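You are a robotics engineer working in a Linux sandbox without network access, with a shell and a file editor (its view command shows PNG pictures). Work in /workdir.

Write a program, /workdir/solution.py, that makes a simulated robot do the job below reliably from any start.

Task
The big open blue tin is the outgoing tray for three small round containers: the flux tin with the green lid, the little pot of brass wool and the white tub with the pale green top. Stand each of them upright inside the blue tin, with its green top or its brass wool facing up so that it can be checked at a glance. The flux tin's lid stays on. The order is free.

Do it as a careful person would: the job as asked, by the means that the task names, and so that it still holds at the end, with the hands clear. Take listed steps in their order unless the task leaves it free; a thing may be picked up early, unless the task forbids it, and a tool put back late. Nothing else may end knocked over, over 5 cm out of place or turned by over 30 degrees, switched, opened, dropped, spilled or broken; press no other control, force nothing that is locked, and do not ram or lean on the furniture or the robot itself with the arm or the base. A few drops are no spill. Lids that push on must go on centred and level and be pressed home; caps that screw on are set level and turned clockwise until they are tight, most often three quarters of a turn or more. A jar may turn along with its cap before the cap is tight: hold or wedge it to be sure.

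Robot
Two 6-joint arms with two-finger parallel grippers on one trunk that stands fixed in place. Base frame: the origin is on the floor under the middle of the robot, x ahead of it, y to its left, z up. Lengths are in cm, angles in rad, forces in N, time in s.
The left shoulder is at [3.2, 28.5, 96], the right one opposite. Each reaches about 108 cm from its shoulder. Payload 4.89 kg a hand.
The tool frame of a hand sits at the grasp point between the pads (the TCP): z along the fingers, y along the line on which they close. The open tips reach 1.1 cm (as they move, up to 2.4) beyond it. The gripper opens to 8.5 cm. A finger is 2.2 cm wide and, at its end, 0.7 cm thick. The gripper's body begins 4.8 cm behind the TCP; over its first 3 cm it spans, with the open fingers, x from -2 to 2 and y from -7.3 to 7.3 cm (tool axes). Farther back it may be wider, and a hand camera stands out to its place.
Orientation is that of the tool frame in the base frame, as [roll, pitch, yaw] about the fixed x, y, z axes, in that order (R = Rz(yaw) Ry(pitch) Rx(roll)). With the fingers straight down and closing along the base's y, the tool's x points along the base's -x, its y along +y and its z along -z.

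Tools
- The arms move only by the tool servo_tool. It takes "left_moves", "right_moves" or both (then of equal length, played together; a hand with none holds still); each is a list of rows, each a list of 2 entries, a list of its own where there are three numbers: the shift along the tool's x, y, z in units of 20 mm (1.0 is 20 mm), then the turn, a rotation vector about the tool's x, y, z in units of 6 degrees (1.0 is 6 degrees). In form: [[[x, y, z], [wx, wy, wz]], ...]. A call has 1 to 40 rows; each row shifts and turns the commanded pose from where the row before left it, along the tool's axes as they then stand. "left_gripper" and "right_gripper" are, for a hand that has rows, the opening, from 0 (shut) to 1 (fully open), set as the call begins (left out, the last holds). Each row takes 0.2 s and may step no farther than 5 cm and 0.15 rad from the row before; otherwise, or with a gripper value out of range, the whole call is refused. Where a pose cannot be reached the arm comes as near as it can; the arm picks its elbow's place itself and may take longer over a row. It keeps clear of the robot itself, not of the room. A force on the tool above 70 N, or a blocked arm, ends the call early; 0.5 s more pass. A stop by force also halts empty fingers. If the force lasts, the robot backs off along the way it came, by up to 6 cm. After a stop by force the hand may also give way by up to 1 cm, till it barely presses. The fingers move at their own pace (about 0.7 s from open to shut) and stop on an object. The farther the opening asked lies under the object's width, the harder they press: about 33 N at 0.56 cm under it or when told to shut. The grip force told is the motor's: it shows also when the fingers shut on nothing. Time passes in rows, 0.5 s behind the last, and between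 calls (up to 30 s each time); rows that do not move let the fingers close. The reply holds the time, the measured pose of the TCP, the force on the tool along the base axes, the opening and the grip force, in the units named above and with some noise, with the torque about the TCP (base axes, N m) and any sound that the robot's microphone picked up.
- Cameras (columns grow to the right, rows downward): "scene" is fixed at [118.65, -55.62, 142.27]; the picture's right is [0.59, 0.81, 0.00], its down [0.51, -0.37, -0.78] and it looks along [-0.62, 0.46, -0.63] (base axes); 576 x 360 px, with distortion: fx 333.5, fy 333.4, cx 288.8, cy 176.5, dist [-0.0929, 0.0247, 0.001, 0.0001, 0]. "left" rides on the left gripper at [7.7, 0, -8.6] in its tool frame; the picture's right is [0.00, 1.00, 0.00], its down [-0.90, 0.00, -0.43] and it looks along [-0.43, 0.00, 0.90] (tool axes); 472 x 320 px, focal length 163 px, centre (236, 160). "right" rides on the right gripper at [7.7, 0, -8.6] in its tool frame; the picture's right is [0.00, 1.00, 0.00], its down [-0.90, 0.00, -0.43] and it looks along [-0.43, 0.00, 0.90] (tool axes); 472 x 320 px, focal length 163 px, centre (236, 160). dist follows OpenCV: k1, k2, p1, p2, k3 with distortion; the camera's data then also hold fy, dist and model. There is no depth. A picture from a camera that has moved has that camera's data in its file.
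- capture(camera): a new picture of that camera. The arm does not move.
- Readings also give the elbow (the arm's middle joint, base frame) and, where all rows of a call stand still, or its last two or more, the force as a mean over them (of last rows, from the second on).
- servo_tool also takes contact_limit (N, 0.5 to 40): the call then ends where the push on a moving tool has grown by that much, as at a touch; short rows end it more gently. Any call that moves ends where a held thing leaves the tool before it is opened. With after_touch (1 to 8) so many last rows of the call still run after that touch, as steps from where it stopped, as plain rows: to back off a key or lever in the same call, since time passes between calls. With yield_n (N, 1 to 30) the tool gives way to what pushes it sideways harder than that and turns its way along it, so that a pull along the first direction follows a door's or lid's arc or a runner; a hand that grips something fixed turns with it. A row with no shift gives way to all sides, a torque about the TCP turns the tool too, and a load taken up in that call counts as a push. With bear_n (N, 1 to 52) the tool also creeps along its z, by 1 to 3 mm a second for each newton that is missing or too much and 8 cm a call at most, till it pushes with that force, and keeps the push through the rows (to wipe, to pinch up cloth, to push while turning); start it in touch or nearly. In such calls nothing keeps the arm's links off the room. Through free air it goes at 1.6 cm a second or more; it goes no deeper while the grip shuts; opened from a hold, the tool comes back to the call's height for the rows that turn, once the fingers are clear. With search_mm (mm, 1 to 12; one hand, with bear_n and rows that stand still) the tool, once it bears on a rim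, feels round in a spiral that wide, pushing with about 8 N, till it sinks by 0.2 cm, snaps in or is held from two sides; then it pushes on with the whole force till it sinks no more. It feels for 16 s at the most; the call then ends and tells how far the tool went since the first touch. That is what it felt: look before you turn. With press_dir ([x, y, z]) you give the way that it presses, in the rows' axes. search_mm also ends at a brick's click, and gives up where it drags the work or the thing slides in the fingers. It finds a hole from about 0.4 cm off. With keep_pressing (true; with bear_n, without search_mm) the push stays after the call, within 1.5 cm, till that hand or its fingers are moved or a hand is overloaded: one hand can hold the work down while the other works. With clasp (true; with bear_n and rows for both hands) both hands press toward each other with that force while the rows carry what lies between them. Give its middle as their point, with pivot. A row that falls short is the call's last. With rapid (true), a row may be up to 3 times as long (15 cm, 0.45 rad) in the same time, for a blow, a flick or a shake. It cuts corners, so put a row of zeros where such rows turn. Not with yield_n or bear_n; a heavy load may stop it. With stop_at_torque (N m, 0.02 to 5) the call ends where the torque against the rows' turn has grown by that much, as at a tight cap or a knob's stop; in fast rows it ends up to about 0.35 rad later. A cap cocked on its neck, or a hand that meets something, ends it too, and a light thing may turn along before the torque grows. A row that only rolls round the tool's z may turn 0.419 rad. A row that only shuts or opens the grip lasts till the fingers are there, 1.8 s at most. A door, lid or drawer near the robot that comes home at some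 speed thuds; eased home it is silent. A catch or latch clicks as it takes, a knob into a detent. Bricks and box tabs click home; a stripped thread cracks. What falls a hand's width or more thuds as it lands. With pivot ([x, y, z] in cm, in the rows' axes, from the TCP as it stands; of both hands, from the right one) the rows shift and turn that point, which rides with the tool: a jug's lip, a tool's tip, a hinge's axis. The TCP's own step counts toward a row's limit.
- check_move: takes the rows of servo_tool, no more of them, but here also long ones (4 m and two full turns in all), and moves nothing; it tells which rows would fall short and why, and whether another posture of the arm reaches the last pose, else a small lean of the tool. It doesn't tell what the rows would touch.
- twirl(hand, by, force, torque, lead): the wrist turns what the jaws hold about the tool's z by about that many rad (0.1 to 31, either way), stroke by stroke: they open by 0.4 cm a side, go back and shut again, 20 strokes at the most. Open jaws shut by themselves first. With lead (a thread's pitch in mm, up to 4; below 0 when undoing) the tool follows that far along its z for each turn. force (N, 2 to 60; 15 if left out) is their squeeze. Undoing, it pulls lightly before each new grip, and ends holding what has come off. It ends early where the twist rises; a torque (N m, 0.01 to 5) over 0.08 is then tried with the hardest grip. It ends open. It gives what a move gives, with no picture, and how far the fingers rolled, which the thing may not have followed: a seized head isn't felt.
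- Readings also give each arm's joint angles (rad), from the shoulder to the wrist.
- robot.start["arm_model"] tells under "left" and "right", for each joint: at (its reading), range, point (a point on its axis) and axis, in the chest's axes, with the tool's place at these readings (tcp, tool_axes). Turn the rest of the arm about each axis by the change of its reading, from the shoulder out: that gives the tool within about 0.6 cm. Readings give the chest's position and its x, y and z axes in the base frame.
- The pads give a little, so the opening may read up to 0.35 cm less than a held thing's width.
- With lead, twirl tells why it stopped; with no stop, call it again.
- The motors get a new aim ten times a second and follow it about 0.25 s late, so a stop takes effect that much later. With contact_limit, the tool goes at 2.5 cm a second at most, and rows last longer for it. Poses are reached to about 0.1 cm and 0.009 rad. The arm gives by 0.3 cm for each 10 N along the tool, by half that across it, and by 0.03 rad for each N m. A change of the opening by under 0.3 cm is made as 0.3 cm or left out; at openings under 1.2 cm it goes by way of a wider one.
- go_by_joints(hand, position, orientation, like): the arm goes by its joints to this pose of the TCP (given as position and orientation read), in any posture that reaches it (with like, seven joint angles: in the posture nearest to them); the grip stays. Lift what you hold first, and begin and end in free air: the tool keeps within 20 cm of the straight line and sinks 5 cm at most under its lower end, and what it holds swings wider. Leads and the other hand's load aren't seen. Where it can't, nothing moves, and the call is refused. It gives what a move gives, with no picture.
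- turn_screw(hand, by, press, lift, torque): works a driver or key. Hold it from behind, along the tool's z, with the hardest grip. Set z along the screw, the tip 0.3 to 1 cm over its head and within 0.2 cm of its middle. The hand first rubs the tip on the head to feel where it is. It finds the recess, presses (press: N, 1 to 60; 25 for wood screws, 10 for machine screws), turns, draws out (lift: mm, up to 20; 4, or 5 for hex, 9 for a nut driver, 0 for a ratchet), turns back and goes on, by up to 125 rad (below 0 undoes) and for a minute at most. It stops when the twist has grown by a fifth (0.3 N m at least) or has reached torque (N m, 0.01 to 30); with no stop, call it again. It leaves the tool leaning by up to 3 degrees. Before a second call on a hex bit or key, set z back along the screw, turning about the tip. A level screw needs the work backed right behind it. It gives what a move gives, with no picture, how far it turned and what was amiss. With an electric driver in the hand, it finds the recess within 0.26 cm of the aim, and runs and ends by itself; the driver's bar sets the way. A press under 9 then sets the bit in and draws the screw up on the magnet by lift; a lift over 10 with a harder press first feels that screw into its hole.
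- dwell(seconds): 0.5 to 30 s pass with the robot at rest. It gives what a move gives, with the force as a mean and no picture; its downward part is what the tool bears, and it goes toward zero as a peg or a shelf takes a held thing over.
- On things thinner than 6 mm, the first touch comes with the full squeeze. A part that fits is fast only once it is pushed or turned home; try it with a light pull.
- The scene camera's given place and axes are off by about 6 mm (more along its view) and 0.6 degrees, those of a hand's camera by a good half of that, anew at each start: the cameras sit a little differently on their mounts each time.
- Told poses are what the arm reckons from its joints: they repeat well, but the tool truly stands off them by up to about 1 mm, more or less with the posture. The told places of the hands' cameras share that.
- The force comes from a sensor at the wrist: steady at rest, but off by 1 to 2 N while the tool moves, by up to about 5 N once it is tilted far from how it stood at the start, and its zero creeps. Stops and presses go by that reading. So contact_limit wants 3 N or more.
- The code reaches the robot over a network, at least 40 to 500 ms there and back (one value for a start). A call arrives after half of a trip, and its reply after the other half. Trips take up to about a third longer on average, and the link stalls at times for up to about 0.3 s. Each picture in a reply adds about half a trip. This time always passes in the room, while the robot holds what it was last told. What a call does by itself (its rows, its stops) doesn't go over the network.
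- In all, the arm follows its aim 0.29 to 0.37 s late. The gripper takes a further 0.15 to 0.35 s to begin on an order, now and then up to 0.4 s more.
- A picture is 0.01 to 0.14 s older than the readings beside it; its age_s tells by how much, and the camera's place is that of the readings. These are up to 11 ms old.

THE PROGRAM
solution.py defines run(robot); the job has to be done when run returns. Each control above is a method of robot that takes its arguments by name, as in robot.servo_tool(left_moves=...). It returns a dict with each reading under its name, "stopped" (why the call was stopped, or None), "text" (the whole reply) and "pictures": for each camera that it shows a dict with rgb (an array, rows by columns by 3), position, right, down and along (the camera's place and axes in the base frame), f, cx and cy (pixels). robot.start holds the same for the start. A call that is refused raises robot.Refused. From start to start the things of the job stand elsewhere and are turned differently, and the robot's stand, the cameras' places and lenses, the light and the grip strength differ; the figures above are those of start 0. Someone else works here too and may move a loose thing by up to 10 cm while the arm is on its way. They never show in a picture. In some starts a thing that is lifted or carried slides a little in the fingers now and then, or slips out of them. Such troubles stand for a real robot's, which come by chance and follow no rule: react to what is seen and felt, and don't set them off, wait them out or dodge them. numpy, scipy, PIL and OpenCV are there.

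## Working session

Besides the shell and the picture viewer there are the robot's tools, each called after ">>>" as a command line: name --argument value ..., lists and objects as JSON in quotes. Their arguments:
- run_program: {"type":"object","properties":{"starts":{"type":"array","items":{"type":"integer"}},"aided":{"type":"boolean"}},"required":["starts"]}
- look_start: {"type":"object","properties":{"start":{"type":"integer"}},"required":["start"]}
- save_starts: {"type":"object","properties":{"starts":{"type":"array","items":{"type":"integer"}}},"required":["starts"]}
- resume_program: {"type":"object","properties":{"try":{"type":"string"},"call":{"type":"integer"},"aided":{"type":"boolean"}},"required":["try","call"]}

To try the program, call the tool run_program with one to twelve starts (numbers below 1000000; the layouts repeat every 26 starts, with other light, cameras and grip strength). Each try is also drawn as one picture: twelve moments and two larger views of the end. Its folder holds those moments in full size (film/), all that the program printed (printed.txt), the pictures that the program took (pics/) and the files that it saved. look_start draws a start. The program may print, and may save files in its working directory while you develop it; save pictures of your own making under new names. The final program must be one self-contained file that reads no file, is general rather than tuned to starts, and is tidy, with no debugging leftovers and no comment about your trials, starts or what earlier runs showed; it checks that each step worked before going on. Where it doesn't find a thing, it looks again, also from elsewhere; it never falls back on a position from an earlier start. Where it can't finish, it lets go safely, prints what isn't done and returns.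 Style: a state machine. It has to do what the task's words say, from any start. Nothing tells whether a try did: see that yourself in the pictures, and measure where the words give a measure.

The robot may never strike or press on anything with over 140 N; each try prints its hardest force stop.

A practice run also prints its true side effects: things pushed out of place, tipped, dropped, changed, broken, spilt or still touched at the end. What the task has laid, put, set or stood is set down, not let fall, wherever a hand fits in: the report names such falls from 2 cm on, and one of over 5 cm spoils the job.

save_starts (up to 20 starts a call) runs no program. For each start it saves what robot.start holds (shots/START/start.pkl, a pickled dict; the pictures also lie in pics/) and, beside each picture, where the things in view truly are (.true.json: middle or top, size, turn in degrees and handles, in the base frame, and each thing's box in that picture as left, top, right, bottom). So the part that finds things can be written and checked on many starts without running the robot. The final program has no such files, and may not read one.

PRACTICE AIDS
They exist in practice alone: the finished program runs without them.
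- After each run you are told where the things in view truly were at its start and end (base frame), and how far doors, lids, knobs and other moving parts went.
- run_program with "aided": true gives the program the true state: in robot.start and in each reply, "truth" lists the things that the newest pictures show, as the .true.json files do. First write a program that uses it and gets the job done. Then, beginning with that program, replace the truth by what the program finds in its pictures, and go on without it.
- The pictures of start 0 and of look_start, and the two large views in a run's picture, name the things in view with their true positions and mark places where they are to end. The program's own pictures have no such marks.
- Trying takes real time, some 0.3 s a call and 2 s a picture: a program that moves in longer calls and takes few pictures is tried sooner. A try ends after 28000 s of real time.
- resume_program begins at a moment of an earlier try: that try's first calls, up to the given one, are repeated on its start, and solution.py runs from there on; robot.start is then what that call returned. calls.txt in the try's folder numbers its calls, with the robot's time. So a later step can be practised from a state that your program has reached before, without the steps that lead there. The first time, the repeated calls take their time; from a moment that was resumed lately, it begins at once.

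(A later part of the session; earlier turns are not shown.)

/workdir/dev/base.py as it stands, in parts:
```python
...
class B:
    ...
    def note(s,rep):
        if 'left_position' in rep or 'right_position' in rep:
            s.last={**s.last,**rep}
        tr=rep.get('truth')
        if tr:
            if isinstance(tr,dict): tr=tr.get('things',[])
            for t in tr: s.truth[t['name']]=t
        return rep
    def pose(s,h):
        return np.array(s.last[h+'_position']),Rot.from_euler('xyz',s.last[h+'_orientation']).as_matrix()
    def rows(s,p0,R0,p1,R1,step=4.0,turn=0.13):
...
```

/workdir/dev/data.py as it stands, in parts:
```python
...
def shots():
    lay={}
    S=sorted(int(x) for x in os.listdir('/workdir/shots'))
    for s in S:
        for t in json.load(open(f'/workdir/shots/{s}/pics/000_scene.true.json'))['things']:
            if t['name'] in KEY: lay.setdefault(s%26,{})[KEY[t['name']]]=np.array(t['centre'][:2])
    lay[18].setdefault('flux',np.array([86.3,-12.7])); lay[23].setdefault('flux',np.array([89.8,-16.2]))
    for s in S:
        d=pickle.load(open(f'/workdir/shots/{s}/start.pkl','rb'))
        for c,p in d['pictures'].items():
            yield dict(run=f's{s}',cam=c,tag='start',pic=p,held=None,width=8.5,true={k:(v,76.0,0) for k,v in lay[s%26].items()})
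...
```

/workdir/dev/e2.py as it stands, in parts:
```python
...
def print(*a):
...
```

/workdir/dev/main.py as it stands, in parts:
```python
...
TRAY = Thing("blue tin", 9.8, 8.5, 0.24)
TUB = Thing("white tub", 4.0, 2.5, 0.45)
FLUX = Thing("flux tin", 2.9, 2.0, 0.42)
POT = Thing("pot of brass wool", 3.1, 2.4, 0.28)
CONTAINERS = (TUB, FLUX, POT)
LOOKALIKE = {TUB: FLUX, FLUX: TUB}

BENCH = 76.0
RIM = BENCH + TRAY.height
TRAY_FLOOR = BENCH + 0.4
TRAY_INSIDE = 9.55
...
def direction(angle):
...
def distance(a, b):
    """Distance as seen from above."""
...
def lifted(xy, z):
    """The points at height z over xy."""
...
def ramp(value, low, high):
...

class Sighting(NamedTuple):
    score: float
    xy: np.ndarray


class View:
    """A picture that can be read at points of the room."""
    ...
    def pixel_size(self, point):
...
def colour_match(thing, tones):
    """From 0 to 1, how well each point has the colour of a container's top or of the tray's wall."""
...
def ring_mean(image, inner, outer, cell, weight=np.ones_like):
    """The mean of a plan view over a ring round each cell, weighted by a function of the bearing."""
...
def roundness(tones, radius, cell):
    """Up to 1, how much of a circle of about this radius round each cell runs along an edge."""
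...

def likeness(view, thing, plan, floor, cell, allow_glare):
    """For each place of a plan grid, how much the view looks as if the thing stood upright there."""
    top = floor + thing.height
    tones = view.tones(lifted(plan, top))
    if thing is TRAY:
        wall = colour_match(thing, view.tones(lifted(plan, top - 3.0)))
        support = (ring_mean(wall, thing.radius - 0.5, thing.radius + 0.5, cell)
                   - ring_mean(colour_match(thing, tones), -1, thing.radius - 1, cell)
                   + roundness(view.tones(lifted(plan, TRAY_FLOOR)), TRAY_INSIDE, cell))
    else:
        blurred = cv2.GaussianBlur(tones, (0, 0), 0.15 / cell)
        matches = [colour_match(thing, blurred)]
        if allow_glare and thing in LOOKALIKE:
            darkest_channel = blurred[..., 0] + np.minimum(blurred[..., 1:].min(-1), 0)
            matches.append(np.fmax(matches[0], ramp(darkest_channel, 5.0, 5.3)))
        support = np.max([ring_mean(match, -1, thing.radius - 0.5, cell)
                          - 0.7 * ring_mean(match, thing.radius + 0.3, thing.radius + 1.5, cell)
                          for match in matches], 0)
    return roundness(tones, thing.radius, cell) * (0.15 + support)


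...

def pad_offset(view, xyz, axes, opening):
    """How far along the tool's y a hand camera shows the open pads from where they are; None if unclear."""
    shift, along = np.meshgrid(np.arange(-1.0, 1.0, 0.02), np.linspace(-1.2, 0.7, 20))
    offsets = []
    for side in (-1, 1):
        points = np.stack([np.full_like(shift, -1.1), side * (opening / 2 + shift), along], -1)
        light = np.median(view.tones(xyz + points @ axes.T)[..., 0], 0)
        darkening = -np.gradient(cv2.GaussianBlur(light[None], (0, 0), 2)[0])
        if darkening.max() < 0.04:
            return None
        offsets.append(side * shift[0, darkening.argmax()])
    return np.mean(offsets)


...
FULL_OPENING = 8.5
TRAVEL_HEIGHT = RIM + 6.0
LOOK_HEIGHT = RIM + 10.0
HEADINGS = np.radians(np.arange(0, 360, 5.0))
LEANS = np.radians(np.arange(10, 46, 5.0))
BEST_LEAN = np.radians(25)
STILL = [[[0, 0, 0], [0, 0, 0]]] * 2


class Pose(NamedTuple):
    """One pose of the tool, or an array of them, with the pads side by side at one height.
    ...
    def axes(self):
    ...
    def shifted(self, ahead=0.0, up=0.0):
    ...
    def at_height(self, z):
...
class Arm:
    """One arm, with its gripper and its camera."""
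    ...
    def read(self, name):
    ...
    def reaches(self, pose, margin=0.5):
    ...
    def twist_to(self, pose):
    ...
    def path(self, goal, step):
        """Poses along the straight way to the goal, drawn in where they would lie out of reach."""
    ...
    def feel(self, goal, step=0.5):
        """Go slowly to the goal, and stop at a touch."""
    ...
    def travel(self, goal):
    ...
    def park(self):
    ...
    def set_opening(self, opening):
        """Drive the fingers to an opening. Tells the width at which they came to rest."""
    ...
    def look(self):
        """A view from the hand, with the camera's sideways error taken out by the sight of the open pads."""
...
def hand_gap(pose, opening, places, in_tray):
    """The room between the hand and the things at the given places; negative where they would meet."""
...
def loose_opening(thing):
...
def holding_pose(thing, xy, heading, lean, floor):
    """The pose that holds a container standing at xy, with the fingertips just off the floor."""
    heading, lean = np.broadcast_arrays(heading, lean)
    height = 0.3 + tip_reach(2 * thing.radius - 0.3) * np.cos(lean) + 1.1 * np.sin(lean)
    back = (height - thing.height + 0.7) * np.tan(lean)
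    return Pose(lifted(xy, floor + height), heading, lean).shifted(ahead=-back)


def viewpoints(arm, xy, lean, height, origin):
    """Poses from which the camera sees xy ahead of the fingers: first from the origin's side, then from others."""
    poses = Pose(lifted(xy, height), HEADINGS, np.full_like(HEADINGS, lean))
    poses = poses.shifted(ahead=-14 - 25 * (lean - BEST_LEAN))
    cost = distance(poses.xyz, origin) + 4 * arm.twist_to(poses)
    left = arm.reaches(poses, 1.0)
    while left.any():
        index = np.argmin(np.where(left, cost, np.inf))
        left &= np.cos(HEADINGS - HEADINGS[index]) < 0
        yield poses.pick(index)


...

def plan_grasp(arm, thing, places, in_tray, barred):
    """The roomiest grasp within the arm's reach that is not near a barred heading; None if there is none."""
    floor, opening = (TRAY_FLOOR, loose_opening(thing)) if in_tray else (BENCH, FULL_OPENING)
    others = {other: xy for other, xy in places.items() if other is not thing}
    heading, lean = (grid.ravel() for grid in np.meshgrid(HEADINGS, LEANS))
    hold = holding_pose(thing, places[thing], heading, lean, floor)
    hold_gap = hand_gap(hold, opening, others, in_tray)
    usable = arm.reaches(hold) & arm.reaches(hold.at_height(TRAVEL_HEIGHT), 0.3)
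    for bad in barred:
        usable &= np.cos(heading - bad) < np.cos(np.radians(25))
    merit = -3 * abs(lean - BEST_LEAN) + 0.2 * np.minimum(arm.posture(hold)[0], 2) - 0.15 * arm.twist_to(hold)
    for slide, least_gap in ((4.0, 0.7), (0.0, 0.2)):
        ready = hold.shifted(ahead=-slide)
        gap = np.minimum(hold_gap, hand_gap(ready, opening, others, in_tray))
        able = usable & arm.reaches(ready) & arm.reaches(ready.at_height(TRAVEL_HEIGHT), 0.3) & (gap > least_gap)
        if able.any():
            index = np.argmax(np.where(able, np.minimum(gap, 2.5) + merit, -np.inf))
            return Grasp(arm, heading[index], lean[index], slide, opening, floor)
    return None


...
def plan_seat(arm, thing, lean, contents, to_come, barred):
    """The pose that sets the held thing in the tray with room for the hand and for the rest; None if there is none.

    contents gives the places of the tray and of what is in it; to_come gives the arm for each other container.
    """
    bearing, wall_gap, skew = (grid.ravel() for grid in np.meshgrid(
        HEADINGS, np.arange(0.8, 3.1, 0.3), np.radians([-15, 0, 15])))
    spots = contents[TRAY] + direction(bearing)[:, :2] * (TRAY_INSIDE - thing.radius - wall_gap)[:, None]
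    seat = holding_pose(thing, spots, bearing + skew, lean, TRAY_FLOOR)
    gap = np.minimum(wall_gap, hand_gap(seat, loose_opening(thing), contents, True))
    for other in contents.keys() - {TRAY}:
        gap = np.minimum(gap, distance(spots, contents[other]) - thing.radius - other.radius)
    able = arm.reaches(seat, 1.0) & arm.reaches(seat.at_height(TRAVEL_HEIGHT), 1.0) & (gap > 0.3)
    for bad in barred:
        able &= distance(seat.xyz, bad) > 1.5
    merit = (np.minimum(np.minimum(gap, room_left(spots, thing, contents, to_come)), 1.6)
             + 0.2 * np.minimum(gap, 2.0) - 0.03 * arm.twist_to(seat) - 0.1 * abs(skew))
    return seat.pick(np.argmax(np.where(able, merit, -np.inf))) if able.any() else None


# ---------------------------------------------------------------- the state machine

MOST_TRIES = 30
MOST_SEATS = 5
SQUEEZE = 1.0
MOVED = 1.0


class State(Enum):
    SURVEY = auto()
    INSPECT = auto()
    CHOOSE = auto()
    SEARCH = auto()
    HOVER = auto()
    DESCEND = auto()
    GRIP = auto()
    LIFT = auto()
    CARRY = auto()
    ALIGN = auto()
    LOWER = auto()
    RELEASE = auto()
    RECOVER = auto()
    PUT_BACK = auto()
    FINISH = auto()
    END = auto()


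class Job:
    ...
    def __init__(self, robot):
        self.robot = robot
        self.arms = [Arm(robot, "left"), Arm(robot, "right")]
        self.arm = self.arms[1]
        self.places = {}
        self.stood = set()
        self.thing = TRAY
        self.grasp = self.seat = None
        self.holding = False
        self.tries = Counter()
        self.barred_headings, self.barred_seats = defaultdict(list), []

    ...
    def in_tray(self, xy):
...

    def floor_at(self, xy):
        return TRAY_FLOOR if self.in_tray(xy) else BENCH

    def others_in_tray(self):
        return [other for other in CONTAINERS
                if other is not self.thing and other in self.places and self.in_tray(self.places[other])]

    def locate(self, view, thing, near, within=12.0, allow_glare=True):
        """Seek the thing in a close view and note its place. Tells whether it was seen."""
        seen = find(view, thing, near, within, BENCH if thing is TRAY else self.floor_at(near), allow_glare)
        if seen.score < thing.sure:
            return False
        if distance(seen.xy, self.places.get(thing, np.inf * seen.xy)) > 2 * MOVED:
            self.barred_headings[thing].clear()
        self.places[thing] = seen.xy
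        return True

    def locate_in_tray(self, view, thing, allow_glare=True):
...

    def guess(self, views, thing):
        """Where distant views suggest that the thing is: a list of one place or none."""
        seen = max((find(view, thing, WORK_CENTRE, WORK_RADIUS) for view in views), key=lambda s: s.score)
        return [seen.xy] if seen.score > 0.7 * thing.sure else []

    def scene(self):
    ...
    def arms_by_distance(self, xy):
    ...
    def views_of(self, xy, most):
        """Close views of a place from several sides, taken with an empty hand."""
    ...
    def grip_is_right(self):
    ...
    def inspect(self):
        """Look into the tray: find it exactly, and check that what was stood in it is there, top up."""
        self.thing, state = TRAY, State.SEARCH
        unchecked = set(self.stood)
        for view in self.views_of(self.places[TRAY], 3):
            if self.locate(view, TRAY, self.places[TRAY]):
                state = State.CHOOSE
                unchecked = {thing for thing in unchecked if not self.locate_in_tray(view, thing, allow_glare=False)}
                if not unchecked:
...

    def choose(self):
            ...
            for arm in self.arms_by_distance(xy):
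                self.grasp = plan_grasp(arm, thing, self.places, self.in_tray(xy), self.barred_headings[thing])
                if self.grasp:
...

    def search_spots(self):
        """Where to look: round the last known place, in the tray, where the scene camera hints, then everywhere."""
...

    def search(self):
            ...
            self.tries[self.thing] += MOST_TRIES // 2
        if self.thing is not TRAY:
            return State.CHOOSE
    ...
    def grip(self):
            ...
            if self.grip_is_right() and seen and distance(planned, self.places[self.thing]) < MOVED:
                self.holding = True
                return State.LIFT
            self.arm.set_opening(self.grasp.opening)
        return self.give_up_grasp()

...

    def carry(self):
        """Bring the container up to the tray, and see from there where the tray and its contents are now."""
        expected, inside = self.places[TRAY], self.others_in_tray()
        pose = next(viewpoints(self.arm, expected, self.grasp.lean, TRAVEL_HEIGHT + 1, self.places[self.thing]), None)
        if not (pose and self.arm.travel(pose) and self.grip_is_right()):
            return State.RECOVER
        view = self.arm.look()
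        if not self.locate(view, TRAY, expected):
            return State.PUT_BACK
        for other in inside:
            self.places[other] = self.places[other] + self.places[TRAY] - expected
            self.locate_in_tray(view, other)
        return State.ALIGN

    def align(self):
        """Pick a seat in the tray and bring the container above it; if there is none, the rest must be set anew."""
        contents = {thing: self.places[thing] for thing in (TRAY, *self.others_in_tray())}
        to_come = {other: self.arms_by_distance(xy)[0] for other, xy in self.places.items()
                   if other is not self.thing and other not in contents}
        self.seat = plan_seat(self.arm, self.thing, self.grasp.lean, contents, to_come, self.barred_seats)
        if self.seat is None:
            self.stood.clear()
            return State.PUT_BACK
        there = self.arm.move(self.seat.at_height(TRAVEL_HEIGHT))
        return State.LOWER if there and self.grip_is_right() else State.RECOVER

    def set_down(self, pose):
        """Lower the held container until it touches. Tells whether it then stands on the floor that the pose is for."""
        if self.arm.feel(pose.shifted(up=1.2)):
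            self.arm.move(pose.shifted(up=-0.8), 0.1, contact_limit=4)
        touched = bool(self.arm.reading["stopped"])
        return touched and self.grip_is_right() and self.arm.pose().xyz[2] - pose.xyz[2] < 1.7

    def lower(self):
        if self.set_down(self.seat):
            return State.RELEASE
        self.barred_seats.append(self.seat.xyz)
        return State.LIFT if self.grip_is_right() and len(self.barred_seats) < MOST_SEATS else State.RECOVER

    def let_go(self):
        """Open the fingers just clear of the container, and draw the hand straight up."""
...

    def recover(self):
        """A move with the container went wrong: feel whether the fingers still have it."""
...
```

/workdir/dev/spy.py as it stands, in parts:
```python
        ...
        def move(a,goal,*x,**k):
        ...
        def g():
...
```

```bash
cd /workdir; python3 - <<'EOF'
s=open('dev/main.py').read()
def rep(a,b):
    global s
    assert s.count(a)==1,(s.count(a),a)
    s=s.replace(a,b)
rep("poses.shifted(ahead=-14 - 25 * (lean - BEST_LEAN))","poses.shifted(ahead=-15.5 - 25 * (lean - BEST_LEAN))")
a=s.index("    def carry(self):"); b=s.index("    def let_go")
s=s[:a]+'''    def carry(self):
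        """Bring the container up to the tray, and see from there where the tray and its contents are now."""
        expected, inside = self.places[TRAY], self.others_in_tray()
        for height in (TRAVEL_HEIGHT + 2, LOOK_HEIGHT + 2):
            pose = next(viewpoints(self.arm, expected, self.grasp.lean, height, self.places[self.thing]), None)
            if not (pose and self.arm.travel(pose) and self.grip_is_right()):
                return State.RECOVER
            view = self.arm.look()
            if self.locate(view, TRAY, expected):
                for other in inside:
                    self.places[other] = self.places[other] + self.places[TRAY] - expected
                    self.locate_in_tray(view, other)
                return State.ALIGN
        return State.PUT_BACK

    def align(self):
        """Pick a seat, turn the hand to suit it, and cross the rim; with no seat, the rest must be set anew."""
        contents = {thing: self.places[thing] for thing in (TRAY, *self.others_in_tray())}
        to_come = {other: self.arms_by_distance(xy)[0] for other, xy in self.places.items()
                   if other is not self.thing and other not in contents}
        self.seat = plan_seat(self.arm, self.thing, self.grasp.lean, contents, to_come, self.barred_seats)
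        if self.seat is None:
            self.stood.clear()
            return State.PUT_BACK
        turned = self.seat._replace(xyz=self.arm.pose().xyz)
        way = filter(self.arm.reaches, (turned, self.seat.at_height(TRAVEL_HEIGHT)))
        return State.LOWER if all(self.arm.move(pose) and self.grip_is_right() for pose in way) else State.RECOVER

    def set_down(self, pose):
        """Lower the held container until it touches. Tells whether it then stands on the floor of that pose."""
        if self.arm.feel(pose.shifted(up=1.2)):
            self.arm.move(pose.shifted(up=-0.8), 0.1, contact_limit=4)
        touched = bool(self.arm.reading["stopped"])
        return touched and self.grip_is_right() and self.arm.pose().xyz[2] - pose.xyz[2] < MOST_SAG

    def lower(self):
        """Set the container on its seat; if something is in the way, try another seat."""
        if self.set_down(self.seat):
            return State.RELEASE
        if not self.grip_is_right():
            return State.RECOVER
        self.barred_seats.append(self.seat.xyz)
        self.tries[self.thing] += MOST_TRIES // 8
        return State.LIFT if self.tries[self.thing] < MOST_TRIES else State.PUT_BACK

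'''+s[b:]
rep("MOST_SEATS = 5\n","")
rep("MOVED = 1.0\n","MOVED = 1.0\nMOST_SAG = 1.4\n")
rep("able &= distance(seat.xyz, bad) > 1.5","able &= distance(seat.xyz, bad) > 3.0")
rep("- 0.03 * arm.twist_to(seat)","- 0.05 * arm.twist_to(seat)")
open('dev/main.py','w').write(s)
EOF
awk 'length>120' dev/main.py; cat dev/main.py dev/spy.py > solution.py; python3 -c "import solution"
cat > /tmp/turn.py <<'EOF'
import sys; sys.path[:0]=['/workdir/dev']
from data import *
exec(open('/workdir/dev/main.py').read())
class Rb: pass
L={}
for d in shots():
    if d['cam']=='scene' and int(d['run'][1:])<26: L[int(d['run'][1:])]={k:v[0] for k,v in d['true'].items()}
TH={'tub':TUB,'flux':FLUX,'pot':POT,'tray':TRAY}
def put(a,p):
    a.reading={a.side+'_position':p.xyz,a.side+'_orientation':Rotation.from_matrix(p.axes()).as_euler('xyz')}
for s in sorted(L):
    r=Rb(); r.start=pickle.load(open(f'/workdir/shots/{s}/start.pkl','rb')); arms=[Arm(r,'left'),Arm(r,'right')]
    by=lambda xy: sorted(arms,key=lambda a:distance(a.shoulder,xy))
    P={TH[k]:v.copy() for k,v in L[s].items()}; inside=[]; left=list(CONTAINERS); out=[]
    for t in CONTAINERS:
        a=by(P[t])[0]; g=plan_grasp(a,t,P,False,[]); left.remove(t)
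        put(a,holding_pose(t,P[t],g.heading,g.lean,BENCH).at_height(TRAVEL_HEIGHT))
        v=next(viewpoints(a,P[TRAY],g.lean,TRAVEL_HEIGHT+2,P[t])); put(a,v)
        edge=(v.xyz[:2]-P[TRAY])@np.array([1,1])/2**.5
        contents={k:P[k] for k in (TRAY,*inside)}
        seat=plan_seat(a,t,g.lean,contents,{o:by(P[o])[0] for o in left},[])
        turned=seat._replace(xyz=v.xyz); w=a.path(turned,3)
        P[t]=(seat.xyz-holding_pose(t,np.zeros(2),seat.heading,seat.lean,TRAY_FLOOR).xyz)[:2]
        gap=min([float(hand_gap(seat,loose_opening(t),contents,True)),TRAY_INSIDE-t.radius-distance(P[t],P[TRAY])]+[distance(P[t],P[o])-t.radius-o.radius for o in inside])
        inside.append(t)
        out.append(f"{t.name[:4]} tw{np.degrees(a.twist_to(seat)):4.0f} {'  ' if a.reaches(turned) else 'XX'} draw{distance(w.xyz,v.xyz).max():4.1f} gap{gap:.1f} edge{edge:5.1f}")
    print(s,' | '.join(out))
EOF
python3 /tmp/turn.py
```

```text
0 whit tw   5    draw 0.0 gap1.3 edge  1.4 | flux tw 110    draw 0.0 gap1.4 edge  4.0 | pot  tw 320    draw 0.0 gap1.3 edge -1.4
1 whit tw   0    draw 0.0 gap1.3 edge -0.0 | flux tw 105    draw 0.0 gap1.4 edge  5.3 | pot  tw 320    draw 0.0 gap1.3 edge -1.4
2 whit tw   0    draw 0.0 gap1.3 edge  0.0 | flux tw 120    draw 4.1 gap1.4 edge  1.4 | pot  tw 300    draw 0.0 gap1.3 edge  4.0
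3 whit tw   0    draw 0.0 gap1.3 edge  0.0 | flux tw 120    draw 3.0 gap1.4 edge  1.4 | pot  tw 295    draw 0.0 gap1.3 edge  5.3
4 whit tw   5    draw 0.0 gap1.3 edge  1.4 | flux tw 125    draw 1.8 gap1.4 edge  2.7 | pot  tw 280    draw 0.0 gap1.3 edge  6.6
5 whit tw   0    draw 0.0 gap1.3 edge -5.3 | flux tw 210    draw 3.8 gap1.4 edge  0.0 | pot  tw  60    draw 0.0 gap1.3 edge  1.4
6 whit tw   5    draw 0.0 gap1.3 edge -1.4 | flux tw 100    draw 2.4 gap1.4 edge  4.0 | pot  tw 305    draw 0.0 gap1.3 edge  5.3
7 whit tw   5    draw 0.0 gap1.4 edge -4.6 | flux tw 220    draw 7.4 gap1.4 edge -2.7 | pot  tw  50    draw 0.0 gap1.3 edge  4.0
8 whit tw   0    draw 0.0 gap1.3 edge -5.3 | flux tw 210    draw 5.2 gap1.4 edge  0.0 | pot  tw  75    draw 0.0 gap1.3 edge -2.7
9 whit tw   0    draw 0.0 gap1.3 edge  2.7 | flux tw 120    draw 1.3 gap1.4 edge  4.0 | pot  tw 275    draw 0.0 gap1.3 edge  7.8
10 whit tw   5    draw 0.0 gap1.3 edge  1.4 | flux tw 110    draw 0.0 gap1.4 edge  4.0 | pot  tw 325    draw 0.0 gap1.3 edge -2.7
11 whit tw   0    draw 0.0 gap0.8 edge -3.8 | flux tw 115 XX draw 4.7 gap1.6 edge  1.4 | pot  tw 310    draw 0.0 gap1.3 edge  2.7
12 whit tw   5    draw 0.0 gap1.3 edge -1.4 | flux tw 105    draw 0.3 gap1.4 edge  5.3 | pot  tw 320    draw 0.0 gap1.3 edge -1.4
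13 whit tw   5    draw 0.0 gap1.3 edge -4.0 | flux tw 105    draw 3.1 gap1.4 edge  2.7 | pot  tw 320    draw 0.0 gap1.3 edge  1.4
14 whit tw   5    draw 0.0 gap1.3 edge -1.4 | flux tw 115    draw 0.0 gap1.4 edge  2.7 | pot  tw 320    draw 0.0 gap1.3 edge -1.4
15 whit tw   0    draw 0.0 gap1.3 edge  0.0 | flux tw 125    draw 4.7 gap1.4 edge  0.0 | pot  tw 290    draw 0.0 gap1.3 edge  6.6
16 whit tw   5    draw 0.0 gap1.3 edge -1.4 | flux tw 100    draw 0.0 gap1.4 edge  4.0 | pot  tw 310    draw 0.0 gap1.3 edge  4.0
17 whit tw   5    draw 0.0 gap1.3 edge -4.0 | flux tw 205    draw 0.0 gap1.4 edge  1.4 | pot  tw  60    draw 0.0 gap1.3 edge  1.4
18 whit tw   5    draw 0.0 gap1.3 edge -1.4 | flux tw 115    draw 0.0 gap1.4 edge  2.7 | pot  tw 310    draw 0.0 gap1.3 edge  1.4
19 whit tw   0    draw 0.0 gap1.3 edge  0.0 | flux tw 110    draw 2.4 gap1.4 edge  4.0 | pot  tw 310    draw 0.0 gap1.3 edge  1.4
20 whit tw   5    draw 0.0 gap1.3 edge -4.0 | flux tw  95    draw 2.5 gap1.4 edge  5.3 | pot  tw 325    draw 0.0 gap1.3 edge  0.0
21 whit tw   5    draw 0.0 gap1.3 edge -1.4 | flux tw 220    draw 5.2 gap1.4 edge  0.0 | pot  tw  45    draw 0.0 gap1.3 edge  2.7
22 whit tw   0    draw 0.0 gap1.3 edge -5.3 | flux tw 205    draw 0.0 gap1.4 edge  1.4 | pot  tw  60    draw 0.0 gap1.3 edge  1.4
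23 whit tw   0    draw 0.0 gap1.3 edge -2.7 | flux tw 110    draw 4.2 gap1.4 edge  1.4 | pot  tw 325    draw 0.0 gap1.3 edge  0.0
24 whit tw   0    draw 0.0 gap1.3 edge -5.3 | flux tw 210    draw 5.3 gap1.4 edge  0.0 | pot  tw  80    draw 0.0 gap1.3 edge -4.0
25 whit tw   5    draw 0.0 gap1.3 edge -6.6 | flux tw 200    draw 4.5 gap1.4 edge  0.0 | pot  tw  75    draw 0.0 gap1.3 edge  0.0
```

```bash
cd /workdir; sed -i 's/^exec(open(.*$/&\nCONTAINERS=(POT,TUB,FLUX)/' /tmp/turn.py; python3 /tmp/turn.py
```

```text
0 pot  tw   5    draw 0.0 gap1.3 edge -1.4 | whit tw  35    draw 0.0 gap1.3 edge  1.4 | flux tw  90    draw 0.0 gap1.1 edge  4.0
1 pot  tw   5    draw 0.0 gap1.3 edge -1.4 | whit tw  40    draw 0.0 gap1.3 edge -0.0 | flux tw  95    draw 0.0 gap1.1 edge  5.3
2 pot  tw   5    draw 0.0 gap1.3 edge  4.0 | whit tw  30 XX draw 0.0 gap1.3 edge  0.0 | flux tw  90    draw 0.0 gap1.1 edge  1.4
3 pot  tw   0    draw 0.0 gap1.3 edge  5.3 | whit tw  60    draw 0.0 gap1.3 edge  0.0 | flux tw  50 XX draw 0.0 gap1.1 edge  1.4
4 pot  tw   5    draw 0.0 gap1.3 edge  6.6 | whit tw  75    draw 0.0 gap1.3 edge  1.4 | flux tw  35 XX draw 0.0 gap1.1 edge  2.7
5 pot  tw   5    draw 0.0 gap1.3 edge  1.4 | whit tw  20    draw 0.0 gap1.3 edge -5.3 | flux tw  75 XX draw 0.4 gap1.1 edge  0.0
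6 pot  tw   0    draw 0.0 gap1.3 edge  5.3 | whit tw  55    draw 0.0 gap1.3 edge -1.4 | flux tw  40 XX draw 0.0 gap1.1 edge  4.0
7 pot  tw   0    draw 0.0 gap1.5 edge  4.0 | whit tw  35 XX draw 0.0 gap1.4 edge -4.6 | flux tw  85    draw 0.0 gap1.1 edge -2.7
8 pot  tw   0    draw 0.0 gap1.3 edge -2.7 | whit tw  10    draw 0.0 gap1.3 edge -5.3 | flux tw  85 XX draw 0.8 gap1.1 edge  0.0
9 pot  tw   0    draw 0.0 gap1.3 edge  7.8 | whit tw   5    draw 0.0 gap1.3 edge  2.7 | flux tw 120    draw 0.0 gap1.2 edge  4.0
10 pot  tw  10    draw 0.0 gap1.3 edge -2.7 | whit tw  35    draw 0.0 gap1.3 edge  1.4 | flux tw  90    draw 0.0 gap1.1 edge  4.0
11 pot  tw   0    draw 0.0 gap1.3 edge  2.7 | whit tw  10    draw 0.0 gap0.8 edge -3.8 | flux tw  75 XX draw 0.4 gap0.8 edge  1.4
12 pot  tw   5    draw 0.0 gap1.3 edge -1.4 | whit tw  35    draw 0.0 gap1.3 edge -1.4 | flux tw  55 XX draw 0.2 gap1.1 edge  5.3
13 pot  tw   5    draw 0.0 gap1.3 edge  1.4 | whit tw  25    draw 0.0 gap1.3 edge -4.0 | flux tw  65 XX draw 0.3 gap1.1 edge  2.7
14 pot  tw   5    draw 0.0 gap1.3 edge -1.4 | whit tw  35    draw 0.0 gap1.3 edge -1.4 | flux tw  65    draw 0.0 gap1.1 edge  2.7
15 pot  tw   5    draw 0.0 gap1.3 edge  6.6 | whit tw  70    draw 0.0 gap1.3 edge  0.0 | flux tw  45 XX draw 0.0 gap1.1 edge  0.0
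16 pot  tw   5    draw 0.0 gap1.3 edge  4.0 | whit tw  35    draw 0.0 gap1.3 edge -1.4 | flux tw 100    draw 0.0 gap1.1 edge  4.0
17 pot  tw   5    draw 0.0 gap1.3 edge  1.4 | whit tw  25    draw 0.0 gap1.3 edge -4.0 | flux tw  70    draw 0.0 gap1.1 edge  1.4
18 pot  tw   5    draw 0.0 gap1.3 edge  1.4 | whit tw  35    draw 0.0 gap1.3 edge -1.4 | flux tw  65    draw 0.0 gap1.1 edge  2.7
19 pot  tw   5    draw 0.0 gap1.3 edge  1.4 | whit tw  40    draw 0.0 gap1.3 edge  0.0 | flux tw  90    draw 0.0 gap1.1 edge  4.0
20 pot  tw   0    draw 0.0 gap1.3 edge  0.0 | whit tw  25    draw 0.0 gap1.3 edge -4.0 | flux tw  55 XX draw 0.1 gap1.1 edge  5.3
21 pot  tw   0    draw 0.0 gap1.3 edge  2.7 | whit tw  35 XX draw 0.0 gap1.3 edge -1.4 | flux tw  85    draw 0.0 gap1.1 edge  0.0
22 pot  tw   5    draw 0.0 gap1.3 edge  1.4 | whit tw  20    draw 0.0 gap1.3 edge -5.3 | flux tw  70    draw 0.0 gap1.1 edge  1.4
23 pot  tw   0    draw 0.0 gap1.3 edge  0.0 | whit tw  30    draw 0.0 gap1.3 edge -2.7 | flux tw  70 XX draw 0.3 gap1.1 edge  1.4
24 pot  tw   5    draw 0.0 gap1.3 edge -4.0 | whit tw  10    draw 0.0 gap1.3 edge -5.3 | flux tw  85 XX draw 0.8 gap1.1 edge  0.0
25 pot  tw   0    draw 0.0 gap1.3 edge  0.0 | whit tw  15    draw 0.0 gap1.3 edge -6.6 | flux tw  75 XX draw 0.2 gap1.1 edge  0.0
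```

```bash
cd /workdir; cp dev/main.py dev/main_noflip.py; python3 - <<'EOF'
s=open('dev/main.py').read()
def rep(a,b,n=1):
    global s
    assert s.count(a)==n,(s.count(a),a)
    s=s.replace(a,b)
def between(a,b,new):
    global s
    i=s.index(a); j=s.index(b,i); s=s[:i]+new+s[j:]
rep("CONTAINERS = (TUB, FLUX, POT)","CONTAINERS = (POT, TUB, FLUX)")
rep("LOOKALIKE = {TUB: FLUX, FLUX: TUB}\n","LOOKALIKE = {TUB: FLUX, FLUX: TUB}\nUNDERSIDE_SURE = 0.45\n")
rep('''class Sighting(NamedTuple):''','''class Face(Enum):
    """What to look for. A top that shines white gives the place, but does not tell which side is up."""
    TOP = auto()
    TOP_OR_GLARE = auto()
    UNDERSIDE = auto()


class Sighting(NamedTuple):''')
between("def likeness(","def pad_offset",'''def likeness(view, thing, face, plan, floor, cell):
    """For each place of a plan grid, how much the view looks as if the thing stood there with that face up."""
    top = floor + thing.height
    tones = view.tones(lifted(plan, top))
    blurred = cv2.GaussianBlur(tones, (0, 0), 0.15 / cell)
    if thing is TRAY:
        wall = colour_match(thing, view.tones(lifted(plan, top - 3.0)))
        support = (ring_mean(wall, thing.radius - 0.5, thing.radius + 0.5, cell)
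                   - ring_mean(colour_match(thing, tones), -1, thing.radius - 1, cell)
                   + roundness(view.tones(lifted(plan, TRAY_FLOOR)), TRAY_INSIDE, cell))
    elif face is Face.UNDERSIDE:
        colourless = np.nan_to_num(ramp(np.linalg.norm(blurred[..., 1:], axis=-1), 0.3, 0.2))
        support = 0.85 * ring_mean(colourless, -1, thing.radius - 0.5, cell)
    else:
        matches = [colour_match(thing, blurred)]
        if face is Face.TOP_OR_GLARE and thing in LOOKALIKE:
            darkest_channel = blurred[..., 0] + np.minimum(blurred[..., 1:].min(-1), 0)
            matches.append(np.fmax(matches[0], ramp(darkest_channel, 5.0, 5.3)))
        support = np.max([ring_mean(match, -1, thing.radius - 0.5, cell)
                          - 0.7 * ring_mean(match, thing.radius + 0.3, thing.radius + 1.5, cell)
                          for match in matches], 0)
    return roundness(tones, thing.radius, cell) * (0.15 + support)


def find(view, thing, near, within, floor=BENCH, face=Face.TOP):
    """The best match for the thing round a place, other than where its lookalike matches better."""
    cell = float(np.clip(view.pixel_size(lifted(near, floor + thing.height)), max(0.08, within / 100), 0.3))
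    count = int((within + thing.radius + 3) / cell)
    plan = near + np.stack(np.meshgrid(*[np.arange(-count, count + 1) * cell] * 2), -1)
    score = likeness(view, thing, face, plan, floor, cell) * (distance(plan, near) <= within)
    if thing in LOOKALIKE:
        rival = likeness(view, LOOKALIKE[thing], face, plan, floor, cell)
        score *= score > cv2.dilate(rival, np.ones((int(6 / cell),) * 2))
    best = np.unravel_index(score.argmax(), score.shape)
    return Sighting(float(score[best]), plan[best])


''')
rep("BEST_LEAN = np.radians(25)\n","BEST_LEAN = np.radians(25)\nTURNING_LEANS = np.radians([50, -40])\n")
rep("+ 1.1 * np.sin(lean)\n","+ 1.1 * abs(np.sin(lean))\n")
rep('''def plan_grasp(arm, thing, places, in_tray, barred):''','''def plan_grasp(arm, thing, places, floor, barred):''')
rep('''    floor, opening = (TRAY_FLOOR, loose_opening(thing)) if in_tray else (BENCH, FULL_OPENING)
''','''    in_tray = floor > BENCH
    opening = loose_opening(thing) if in_tray else FULL_OPENING
''')
rep('''# ---------------------------------------------------------------- the state machine
''','''def quarter_turns(thing, xy, heading):
    """The poses that take and put down a container in each of two quarter turns: onto its edge, and off it."""
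    def on_edge(pose, sign):
        offset = pose.xyz - lifted(xy, BENCH + thing.height / 2)
        centre = Pose(lifted(xy, BENCH + thing.radius), heading, pose.lean + sign * np.pi / 2)
        return centre.shifted(ahead=-sign * offset[2], up=sign * offset @ direction(heading))

    first, last = (holding_pose(thing, xy, heading, lean, BENCH) for lean in TURNING_LEANS)
    return (first, on_edge(first, -1)), (on_edge(last, 1), last)


def plan_turning(arm, thing, places, homes):
    """A spot and a heading with room to turn a container over, or None.

    The bench is known to be clear between the tray and the homes, where the containers first stood.
    """
    others = {other: xy for other, xy in places.items() if other is not thing}
    lines = np.array(homes) - places[TRAY]
    line, share, heading = (grid.ravel() for grid in np.meshgrid(
        range(len(lines)), np.linspace(0.5, 1, 6), HEADINGS[::2]))
    spots = places[TRAY] + lines[line] * share[:, None]
    gap = np.min([distance(spots, xy) - thing.radius - other.radius for other, xy in others.items()], 0)
    for lean in np.linspace(*TURNING_LEANS, 4):
        pose = holding_pose(thing, spots, heading, lean, BENCH)
        able = arm.reaches(pose, 3.0) & arm.reaches(pose.at_height(TRAVEL_HEIGHT), 3.0)
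        gap = np.minimum(gap, np.where(able, hand_gap(pose, FULL_OPENING, others, False), -np.inf))
    along_line = abs(np.cos(heading - np.arctan2(lines[line, 1], lines[line, 0])))
    index = np.argmax(np.minimum(gap, 2.0) + along_line)
    return (spots[index], heading[index]) if gap[index] > 0.5 else None


# ---------------------------------------------------------------- the state machine
''')
rep("    RECOVER = auto()\n","    SET_ASIDE = auto()\n    TURN_OVER = auto()\n    RECOVER = auto()\n")
rep('''        self.places = {}
        self.stood = set()
''','''        self.places, self.homes = {}, {}
        self.stood, self.upturned = set(), set()
''')
between("    def floor_at(","    def others_in_tray",'''    def floor_at(self, thing, xy):
        """The height of what the thing stands on if it is at xy: the bench, the tray or a container in the tray."""
        if thing is TRAY or not self.in_tray(xy):
            return BENCH
        below = [other for other in self.stood - {thing} if distance(xy, self.places[other]) < other.radius]
        return TRAY_FLOOR + max((other.height for other in below if thing not in self.stood), default=0)

''')
between("    def locate(","    def guess(",'''    def locate(self, view, thing, near, within=12.0, face=None):
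        """Seek the thing in a close view and note its place. Tells whether it was seen."""
        face = face or (Face.UNDERSIDE if thing in self.upturned else Face.TOP_OR_GLARE)
        seen = find(view, thing, near, within, self.floor_at(thing, near), face)
        if seen.score < (UNDERSIDE_SURE if face is Face.UNDERSIDE else thing.sure):
            return False
        if thing in self.places and distance(seen.xy, self.places[thing]) > 2 * MOVED:
            self.barred_headings[thing].clear()
        self.places[thing] = seen.xy
        return True

    def locate_in_tray(self, view, thing, face=None):
        return self.locate(view, thing, self.places[TRAY], TRAY_INSIDE - thing.radius + 0.7, face)

''')
rep("self.locate_in_tray(view, thing, allow_glare=False)","self.locate_in_tray(view, thing, Face.TOP)")
rep("self.grasp = plan_grasp(arm, thing, self.places, self.in_tray(xy), self.barred_headings[thing])","self.grasp = plan_grasp(arm, thing, self.places, self.floor_at(thing, xy), self.barred_headings[thing])")
between("    def search_spots(","        if self.thing is not TRAY:",'''    def far_spots(self):
        """Where else to look: where the scene camera hints, then all over the bench."""
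        self.arm.park()
        yield from self.guess([self.scene()], self.thing)
        for y, x in itertools.product((-25, 0, 25), (95, 70, 45)):
            yield np.array([x, y], float)

    def seek(self, spots, face):
        """Look for a face of the thing round each spot, and on top of what stands in the tray."""
        tops = [(self.places[other], other.radius) for other in self.stood]
        return any(self.locate(view, self.thing, near, within, face)
                   for xy in spots for view in self.views_of(xy, 2) for near, within in [(xy, 20.0), *tops])

    def search(self):
        """Look for a thing that is not where it was expected; one that has been lifted may lie upside down."""
        self.tries[self.thing] += 1
        self.upturned.discard(self.thing)
        near = [self.places[thing] for thing in dict.fromkeys((self.thing, TRAY)) if thing in self.places]
        if self.seek(near, Face.TOP):
            pass
        elif self.thing in self.homes and self.seek(near, Face.UNDERSIDE):
            print(f"The {self.thing.name} lies upside down.")
            self.upturned.add(self.thing)
        elif not self.seek(self.far_spots(), Face.TOP):
            print(f"The {self.thing.name} is nowhere to be seen.")
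            self.places.pop(self.thing, None)
            self.tries[self.thing] += MOST_TRIES // 2
''')
rep('''                self.holding = True
                return State.LIFT
''','''                self.holding = True
                self.homes.setdefault(self.thing, planned)
                return State.LIFT
''')
rep('''            return State.RECOVER
        return State.ALIGN if self.in_tray''','''            return State.RECOVER
        if self.thing in self.upturned:
            return State.SET_ASIDE
        return State.ALIGN if self.in_tray''')
rep('''    def recover(self):''','''    def set_aside(self):
        """Set the upturned container down where the hand has room to turn it over."""
        homes = [self.homes.get(thing, xy) for thing, xy in self.places.items() if thing is not TRAY]
        turning = plan_turning(self.arm, self.thing, self.places, homes)
        if turning is None:
            return State.PUT_BACK
        pose = holding_pose(self.thing, *turning, self.grasp.lean, BENCH)
        if not (self.arm.travel(pose.at_height(TRAVEL_HEIGHT)) and self.set_down(pose)):
            return State.RECOVER
        self.turns = quarter_turns(self.thing, *turning)
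        return State.TURN_OVER

    def turn_over(self):
        """Twice: tilt the open hand back round the container, grip, lift, tilt forward and set it down."""
        height = BENCH + self.thing.radius + 3.5
        for take, put in self.turns:
            self.arm.set_opening(loose_opening(self.thing))
            if not self.arm.move(take, contact_limit=10):
                break
            self.arm.set_opening(2 * self.thing.radius - SQUEEZE)
            swung = self.grip_is_right() and all(
                self.arm.move(pose.at_height(height), 1.0, contact_limit=10) for pose in (take, put))
            if not (swung and self.set_down(put)):
                self.arm.feel(self.arm.pose().at_height(BENCH + self.thing.height))
                break
        self.let_go()
        return State.SEARCH

    def recover(self):''')
rep("self.grasp = self.seat = None","self.grasp = self.seat = self.turns = None")
open('dev/main.py','w').write(s)
EOF
awk 'length>120' dev/main.py
cat > /tmp/under.py <<'EOF'
import sys,glob,pickle; sys.path[:0]=['/workdir/dev']
exec(open('/workdir/dev/main.py').read())
TH={'tub':TUB,'flux':FLUX,'pot':POT}
for f in sorted(glob.glob(sys.argv[1])):
    L=pickle.load(open(f,'rb')); n=0
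    for i,l in enumerate(L):
        if l['cam']=='scene' or not l['tag'].startswith('search'): continue
        k=l['tag'].split()[1]
        if k not in TH: continue
        v=View(l['pic']); fin=L[-1]['true'][k]; t=l['true'][k]
        if not l['finds']: continue
        near=l['finds'][0][1]
        if distance(near,t[0])>20: continue
        n+=1
        if n>int(sys.argv[2]): break
        out=[]
        for floor in (76.4,78.9):
            s=find(v,TH[k],near,20,floor,Face.UNDERSIDE); out.append(f"{s.score:.2f} err{distance(s.xy,t[0]):.1f}")
        c=v.tones(lifted(t[0]+np.zeros((1,1,2)),t[1]+TH[k].height))[0,0].round(2)
        print(f[5:-8],i,k,'tilt',t[2],'z',round(t[1],1),out,c)
EOF
python3 /tmp/under.py 'runs/010_start4[89]/log.pkl' 12; python3 /tmp/under.py 'runs/010_start5[02]/log.pkl' 7
```

```text
010_start48 9 tub tilt 0 z 76.0 ['0.64 err0.2', '0.56 err0.6'] [ 5.56 -0.06 -0.21]
010_start48 15 tub tilt 0 z 76.0 ['0.61 err0.3', '0.59 err1.0'] [ 5.54 -0.07 -0.23]
010_start48 20 tub tilt 0 z 76.0 ['0.63 err0.1', '0.59 err1.1'] [ 5.57 -0.07 -0.23]
010_start48 37 pot tilt 0 z 76.0 ['0.36 err14.1', '0.44 err19.1'] [ 4.6   0.22 -1.14]
010_start48 43 pot tilt 180 z 78.9 ['0.63 err1.0', '0.83 err0.2'] [ 5.38  0.02 -0.09]
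010_start48 44 pot tilt 180 z 78.9 ['0.56 err1.3', '0.66 err0.2'] [ 5.56 -0.    0.01]
010_start48 45 pot tilt 180 z 78.9 ['0.60 err1.6', '0.74 err0.2'] [ 5.56 -0.    0.01]
010_start48 46 pot tilt 180 z 78.9 ['0.66 err1.4', '0.75 err0.2'] [ 4.94  0.03 -0.07]
010_start48 56 pot tilt 180 z 78.9 ['0.71 err2.3', '0.85 err0.1'] [ 5.51  0.02 -0.06]
010_start48 57 pot tilt 180 z 78.9 ['0.56 err0.7', '0.74 err0.2'] [ 5.58  0.   -0.01]
010_start48 58 pot tilt 180 z 78.9 ['0.53 err0.4', '0.68 err0.2'] [ 5.42  0.01 -0.06]
010_start48 59 pot tilt 180 z 78.9 ['0.73 err2.0', '0.78 err0.2'] [ 4.68  0.02 -0.09]
010_start49 10 tub tilt 180 z 76.3 ['0.49 err0.3', '0.35 err2.4'] [ 5.51 -0.02 -0.05]
010_start49 11 tub tilt 180 z 76.3 ['0.81 err0.0', '0.67 err1.8'] [ 5.57  0.   -0.01]
010_start49 12 tub tilt 180 z 76.3 ['0.76 err0.1', '0.64 err1.5'] [ 5.58 -0.02 -0.03]
010_start49 13 tub tilt 180 z 76.3 ['0.28 err0.1', '0.28 err3.6'] [5.58 0.   0.  ]
010_start49 17 tub tilt 180 z 76.3 ['0.83 err0.1', '0.75 err2.5'] [ 5.57 -0.02  0.01]
010_start49 18 tub tilt 180 z 76.3 ['0.44 err0.2', '0.43 err4.5'] [ 5.57 -0.   -0.  ]
010_start49 23 tub tilt 180 z 76.3 ['0.80 err0.5', '0.71 err1.2'] [ 5.38 -0.01 -0.06]
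010_start49 24 tub tilt 180 z 76.3 ['0.77 err0.4', '0.70 err1.6'] [ 5.43 -0.02 -0.06]
010_start49 33 tub tilt 180 z 76.3 ['0.49 err0.2', '0.44 err1.1'] [ 5.33 -0.01 -0.05]
010_start49 34 tub tilt 180 z 76.3 ['0.77 err0.5', '0.69 err1.2'] [ 5.42 -0.01 -0.05]
010_start49 38 tub tilt 180 z 76.3 ['0.82 err0.1', '0.75 err2.6'] [ 5.58 -0.    0.  ]
010_start49 39 tub tilt 180 z 76.3 ['0.51 err0.2', '0.45 err1.3'] [5.58 0.   0.  ]
010_start50 9 tub tilt 180 z 76.3 ['0.64 err0.6', '0.57 err0.9'] [ 5.57 -0.03 -0.01]
010_start50 10 tub tilt 180 z 76.3 ['0.70 err0.3', '0.58 err1.3'] [ 5.49 -0.07 -0.01]
010_start50 11 tub tilt 180 z 76.3 ['0.60 err0.4', '0.54 err0.4'] [ 5.5  -0.07 -0.01]
010_start50 12 tub tilt 180 z 76.3 ['0.57 err0.6', '0.52 err1.0'] [ 5.58 -0.   -0.  ]
010_start50 22 tub tilt 180 z 76.3 ['0.38 err0.1', '0.35 err13.8'] [ 5.55  0.02 -0.02]
010_start50 23 tub tilt 180 z 76.3 ['0.50 err0.1', '0.44 err1.3'] [ 5.51  0.01 -0.02]
010_start50 32 tub tilt 180 z 76.3 ['0.63 err0.0', '0.57 err1.2'] [ 5.5   0.03 -0.01]
010_start52 22 pot tilt 0 z 76.0 ['0.38 err6.8', '0.30 err5.6'] [ 4.61  0.34 -1.07]
010_start52 28 pot tilt 0 z 89.1 ['0.38 err16.9', '0.45 err2.7'] [ 4.5   0.28 -0.09]
010_start52 29 pot tilt 0 z 89.1 ['0.39 err2.4', '0.69 err0.8'] [nan nan nan]
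010_start52 30 pot tilt 0 z 89.1 ['0.88 err3.3', '0.75 err1.1'] [nan nan nan]
010_start52 31 pot tilt 0 z 89.1 ['0.92 err3.6', '0.83 err2.8'] [ 5.58  0.   -0.01]
010_start52 43 pot tilt 0 z 89.1 ['0.88 err3.7', '0.79 err3.0'] [ 5.55  0.02 -0.02]
010_start52 44 pot tilt 0 z 89.1 ['0.83 err3.4', '0.70 err2.9'] [nan nan nan]
```

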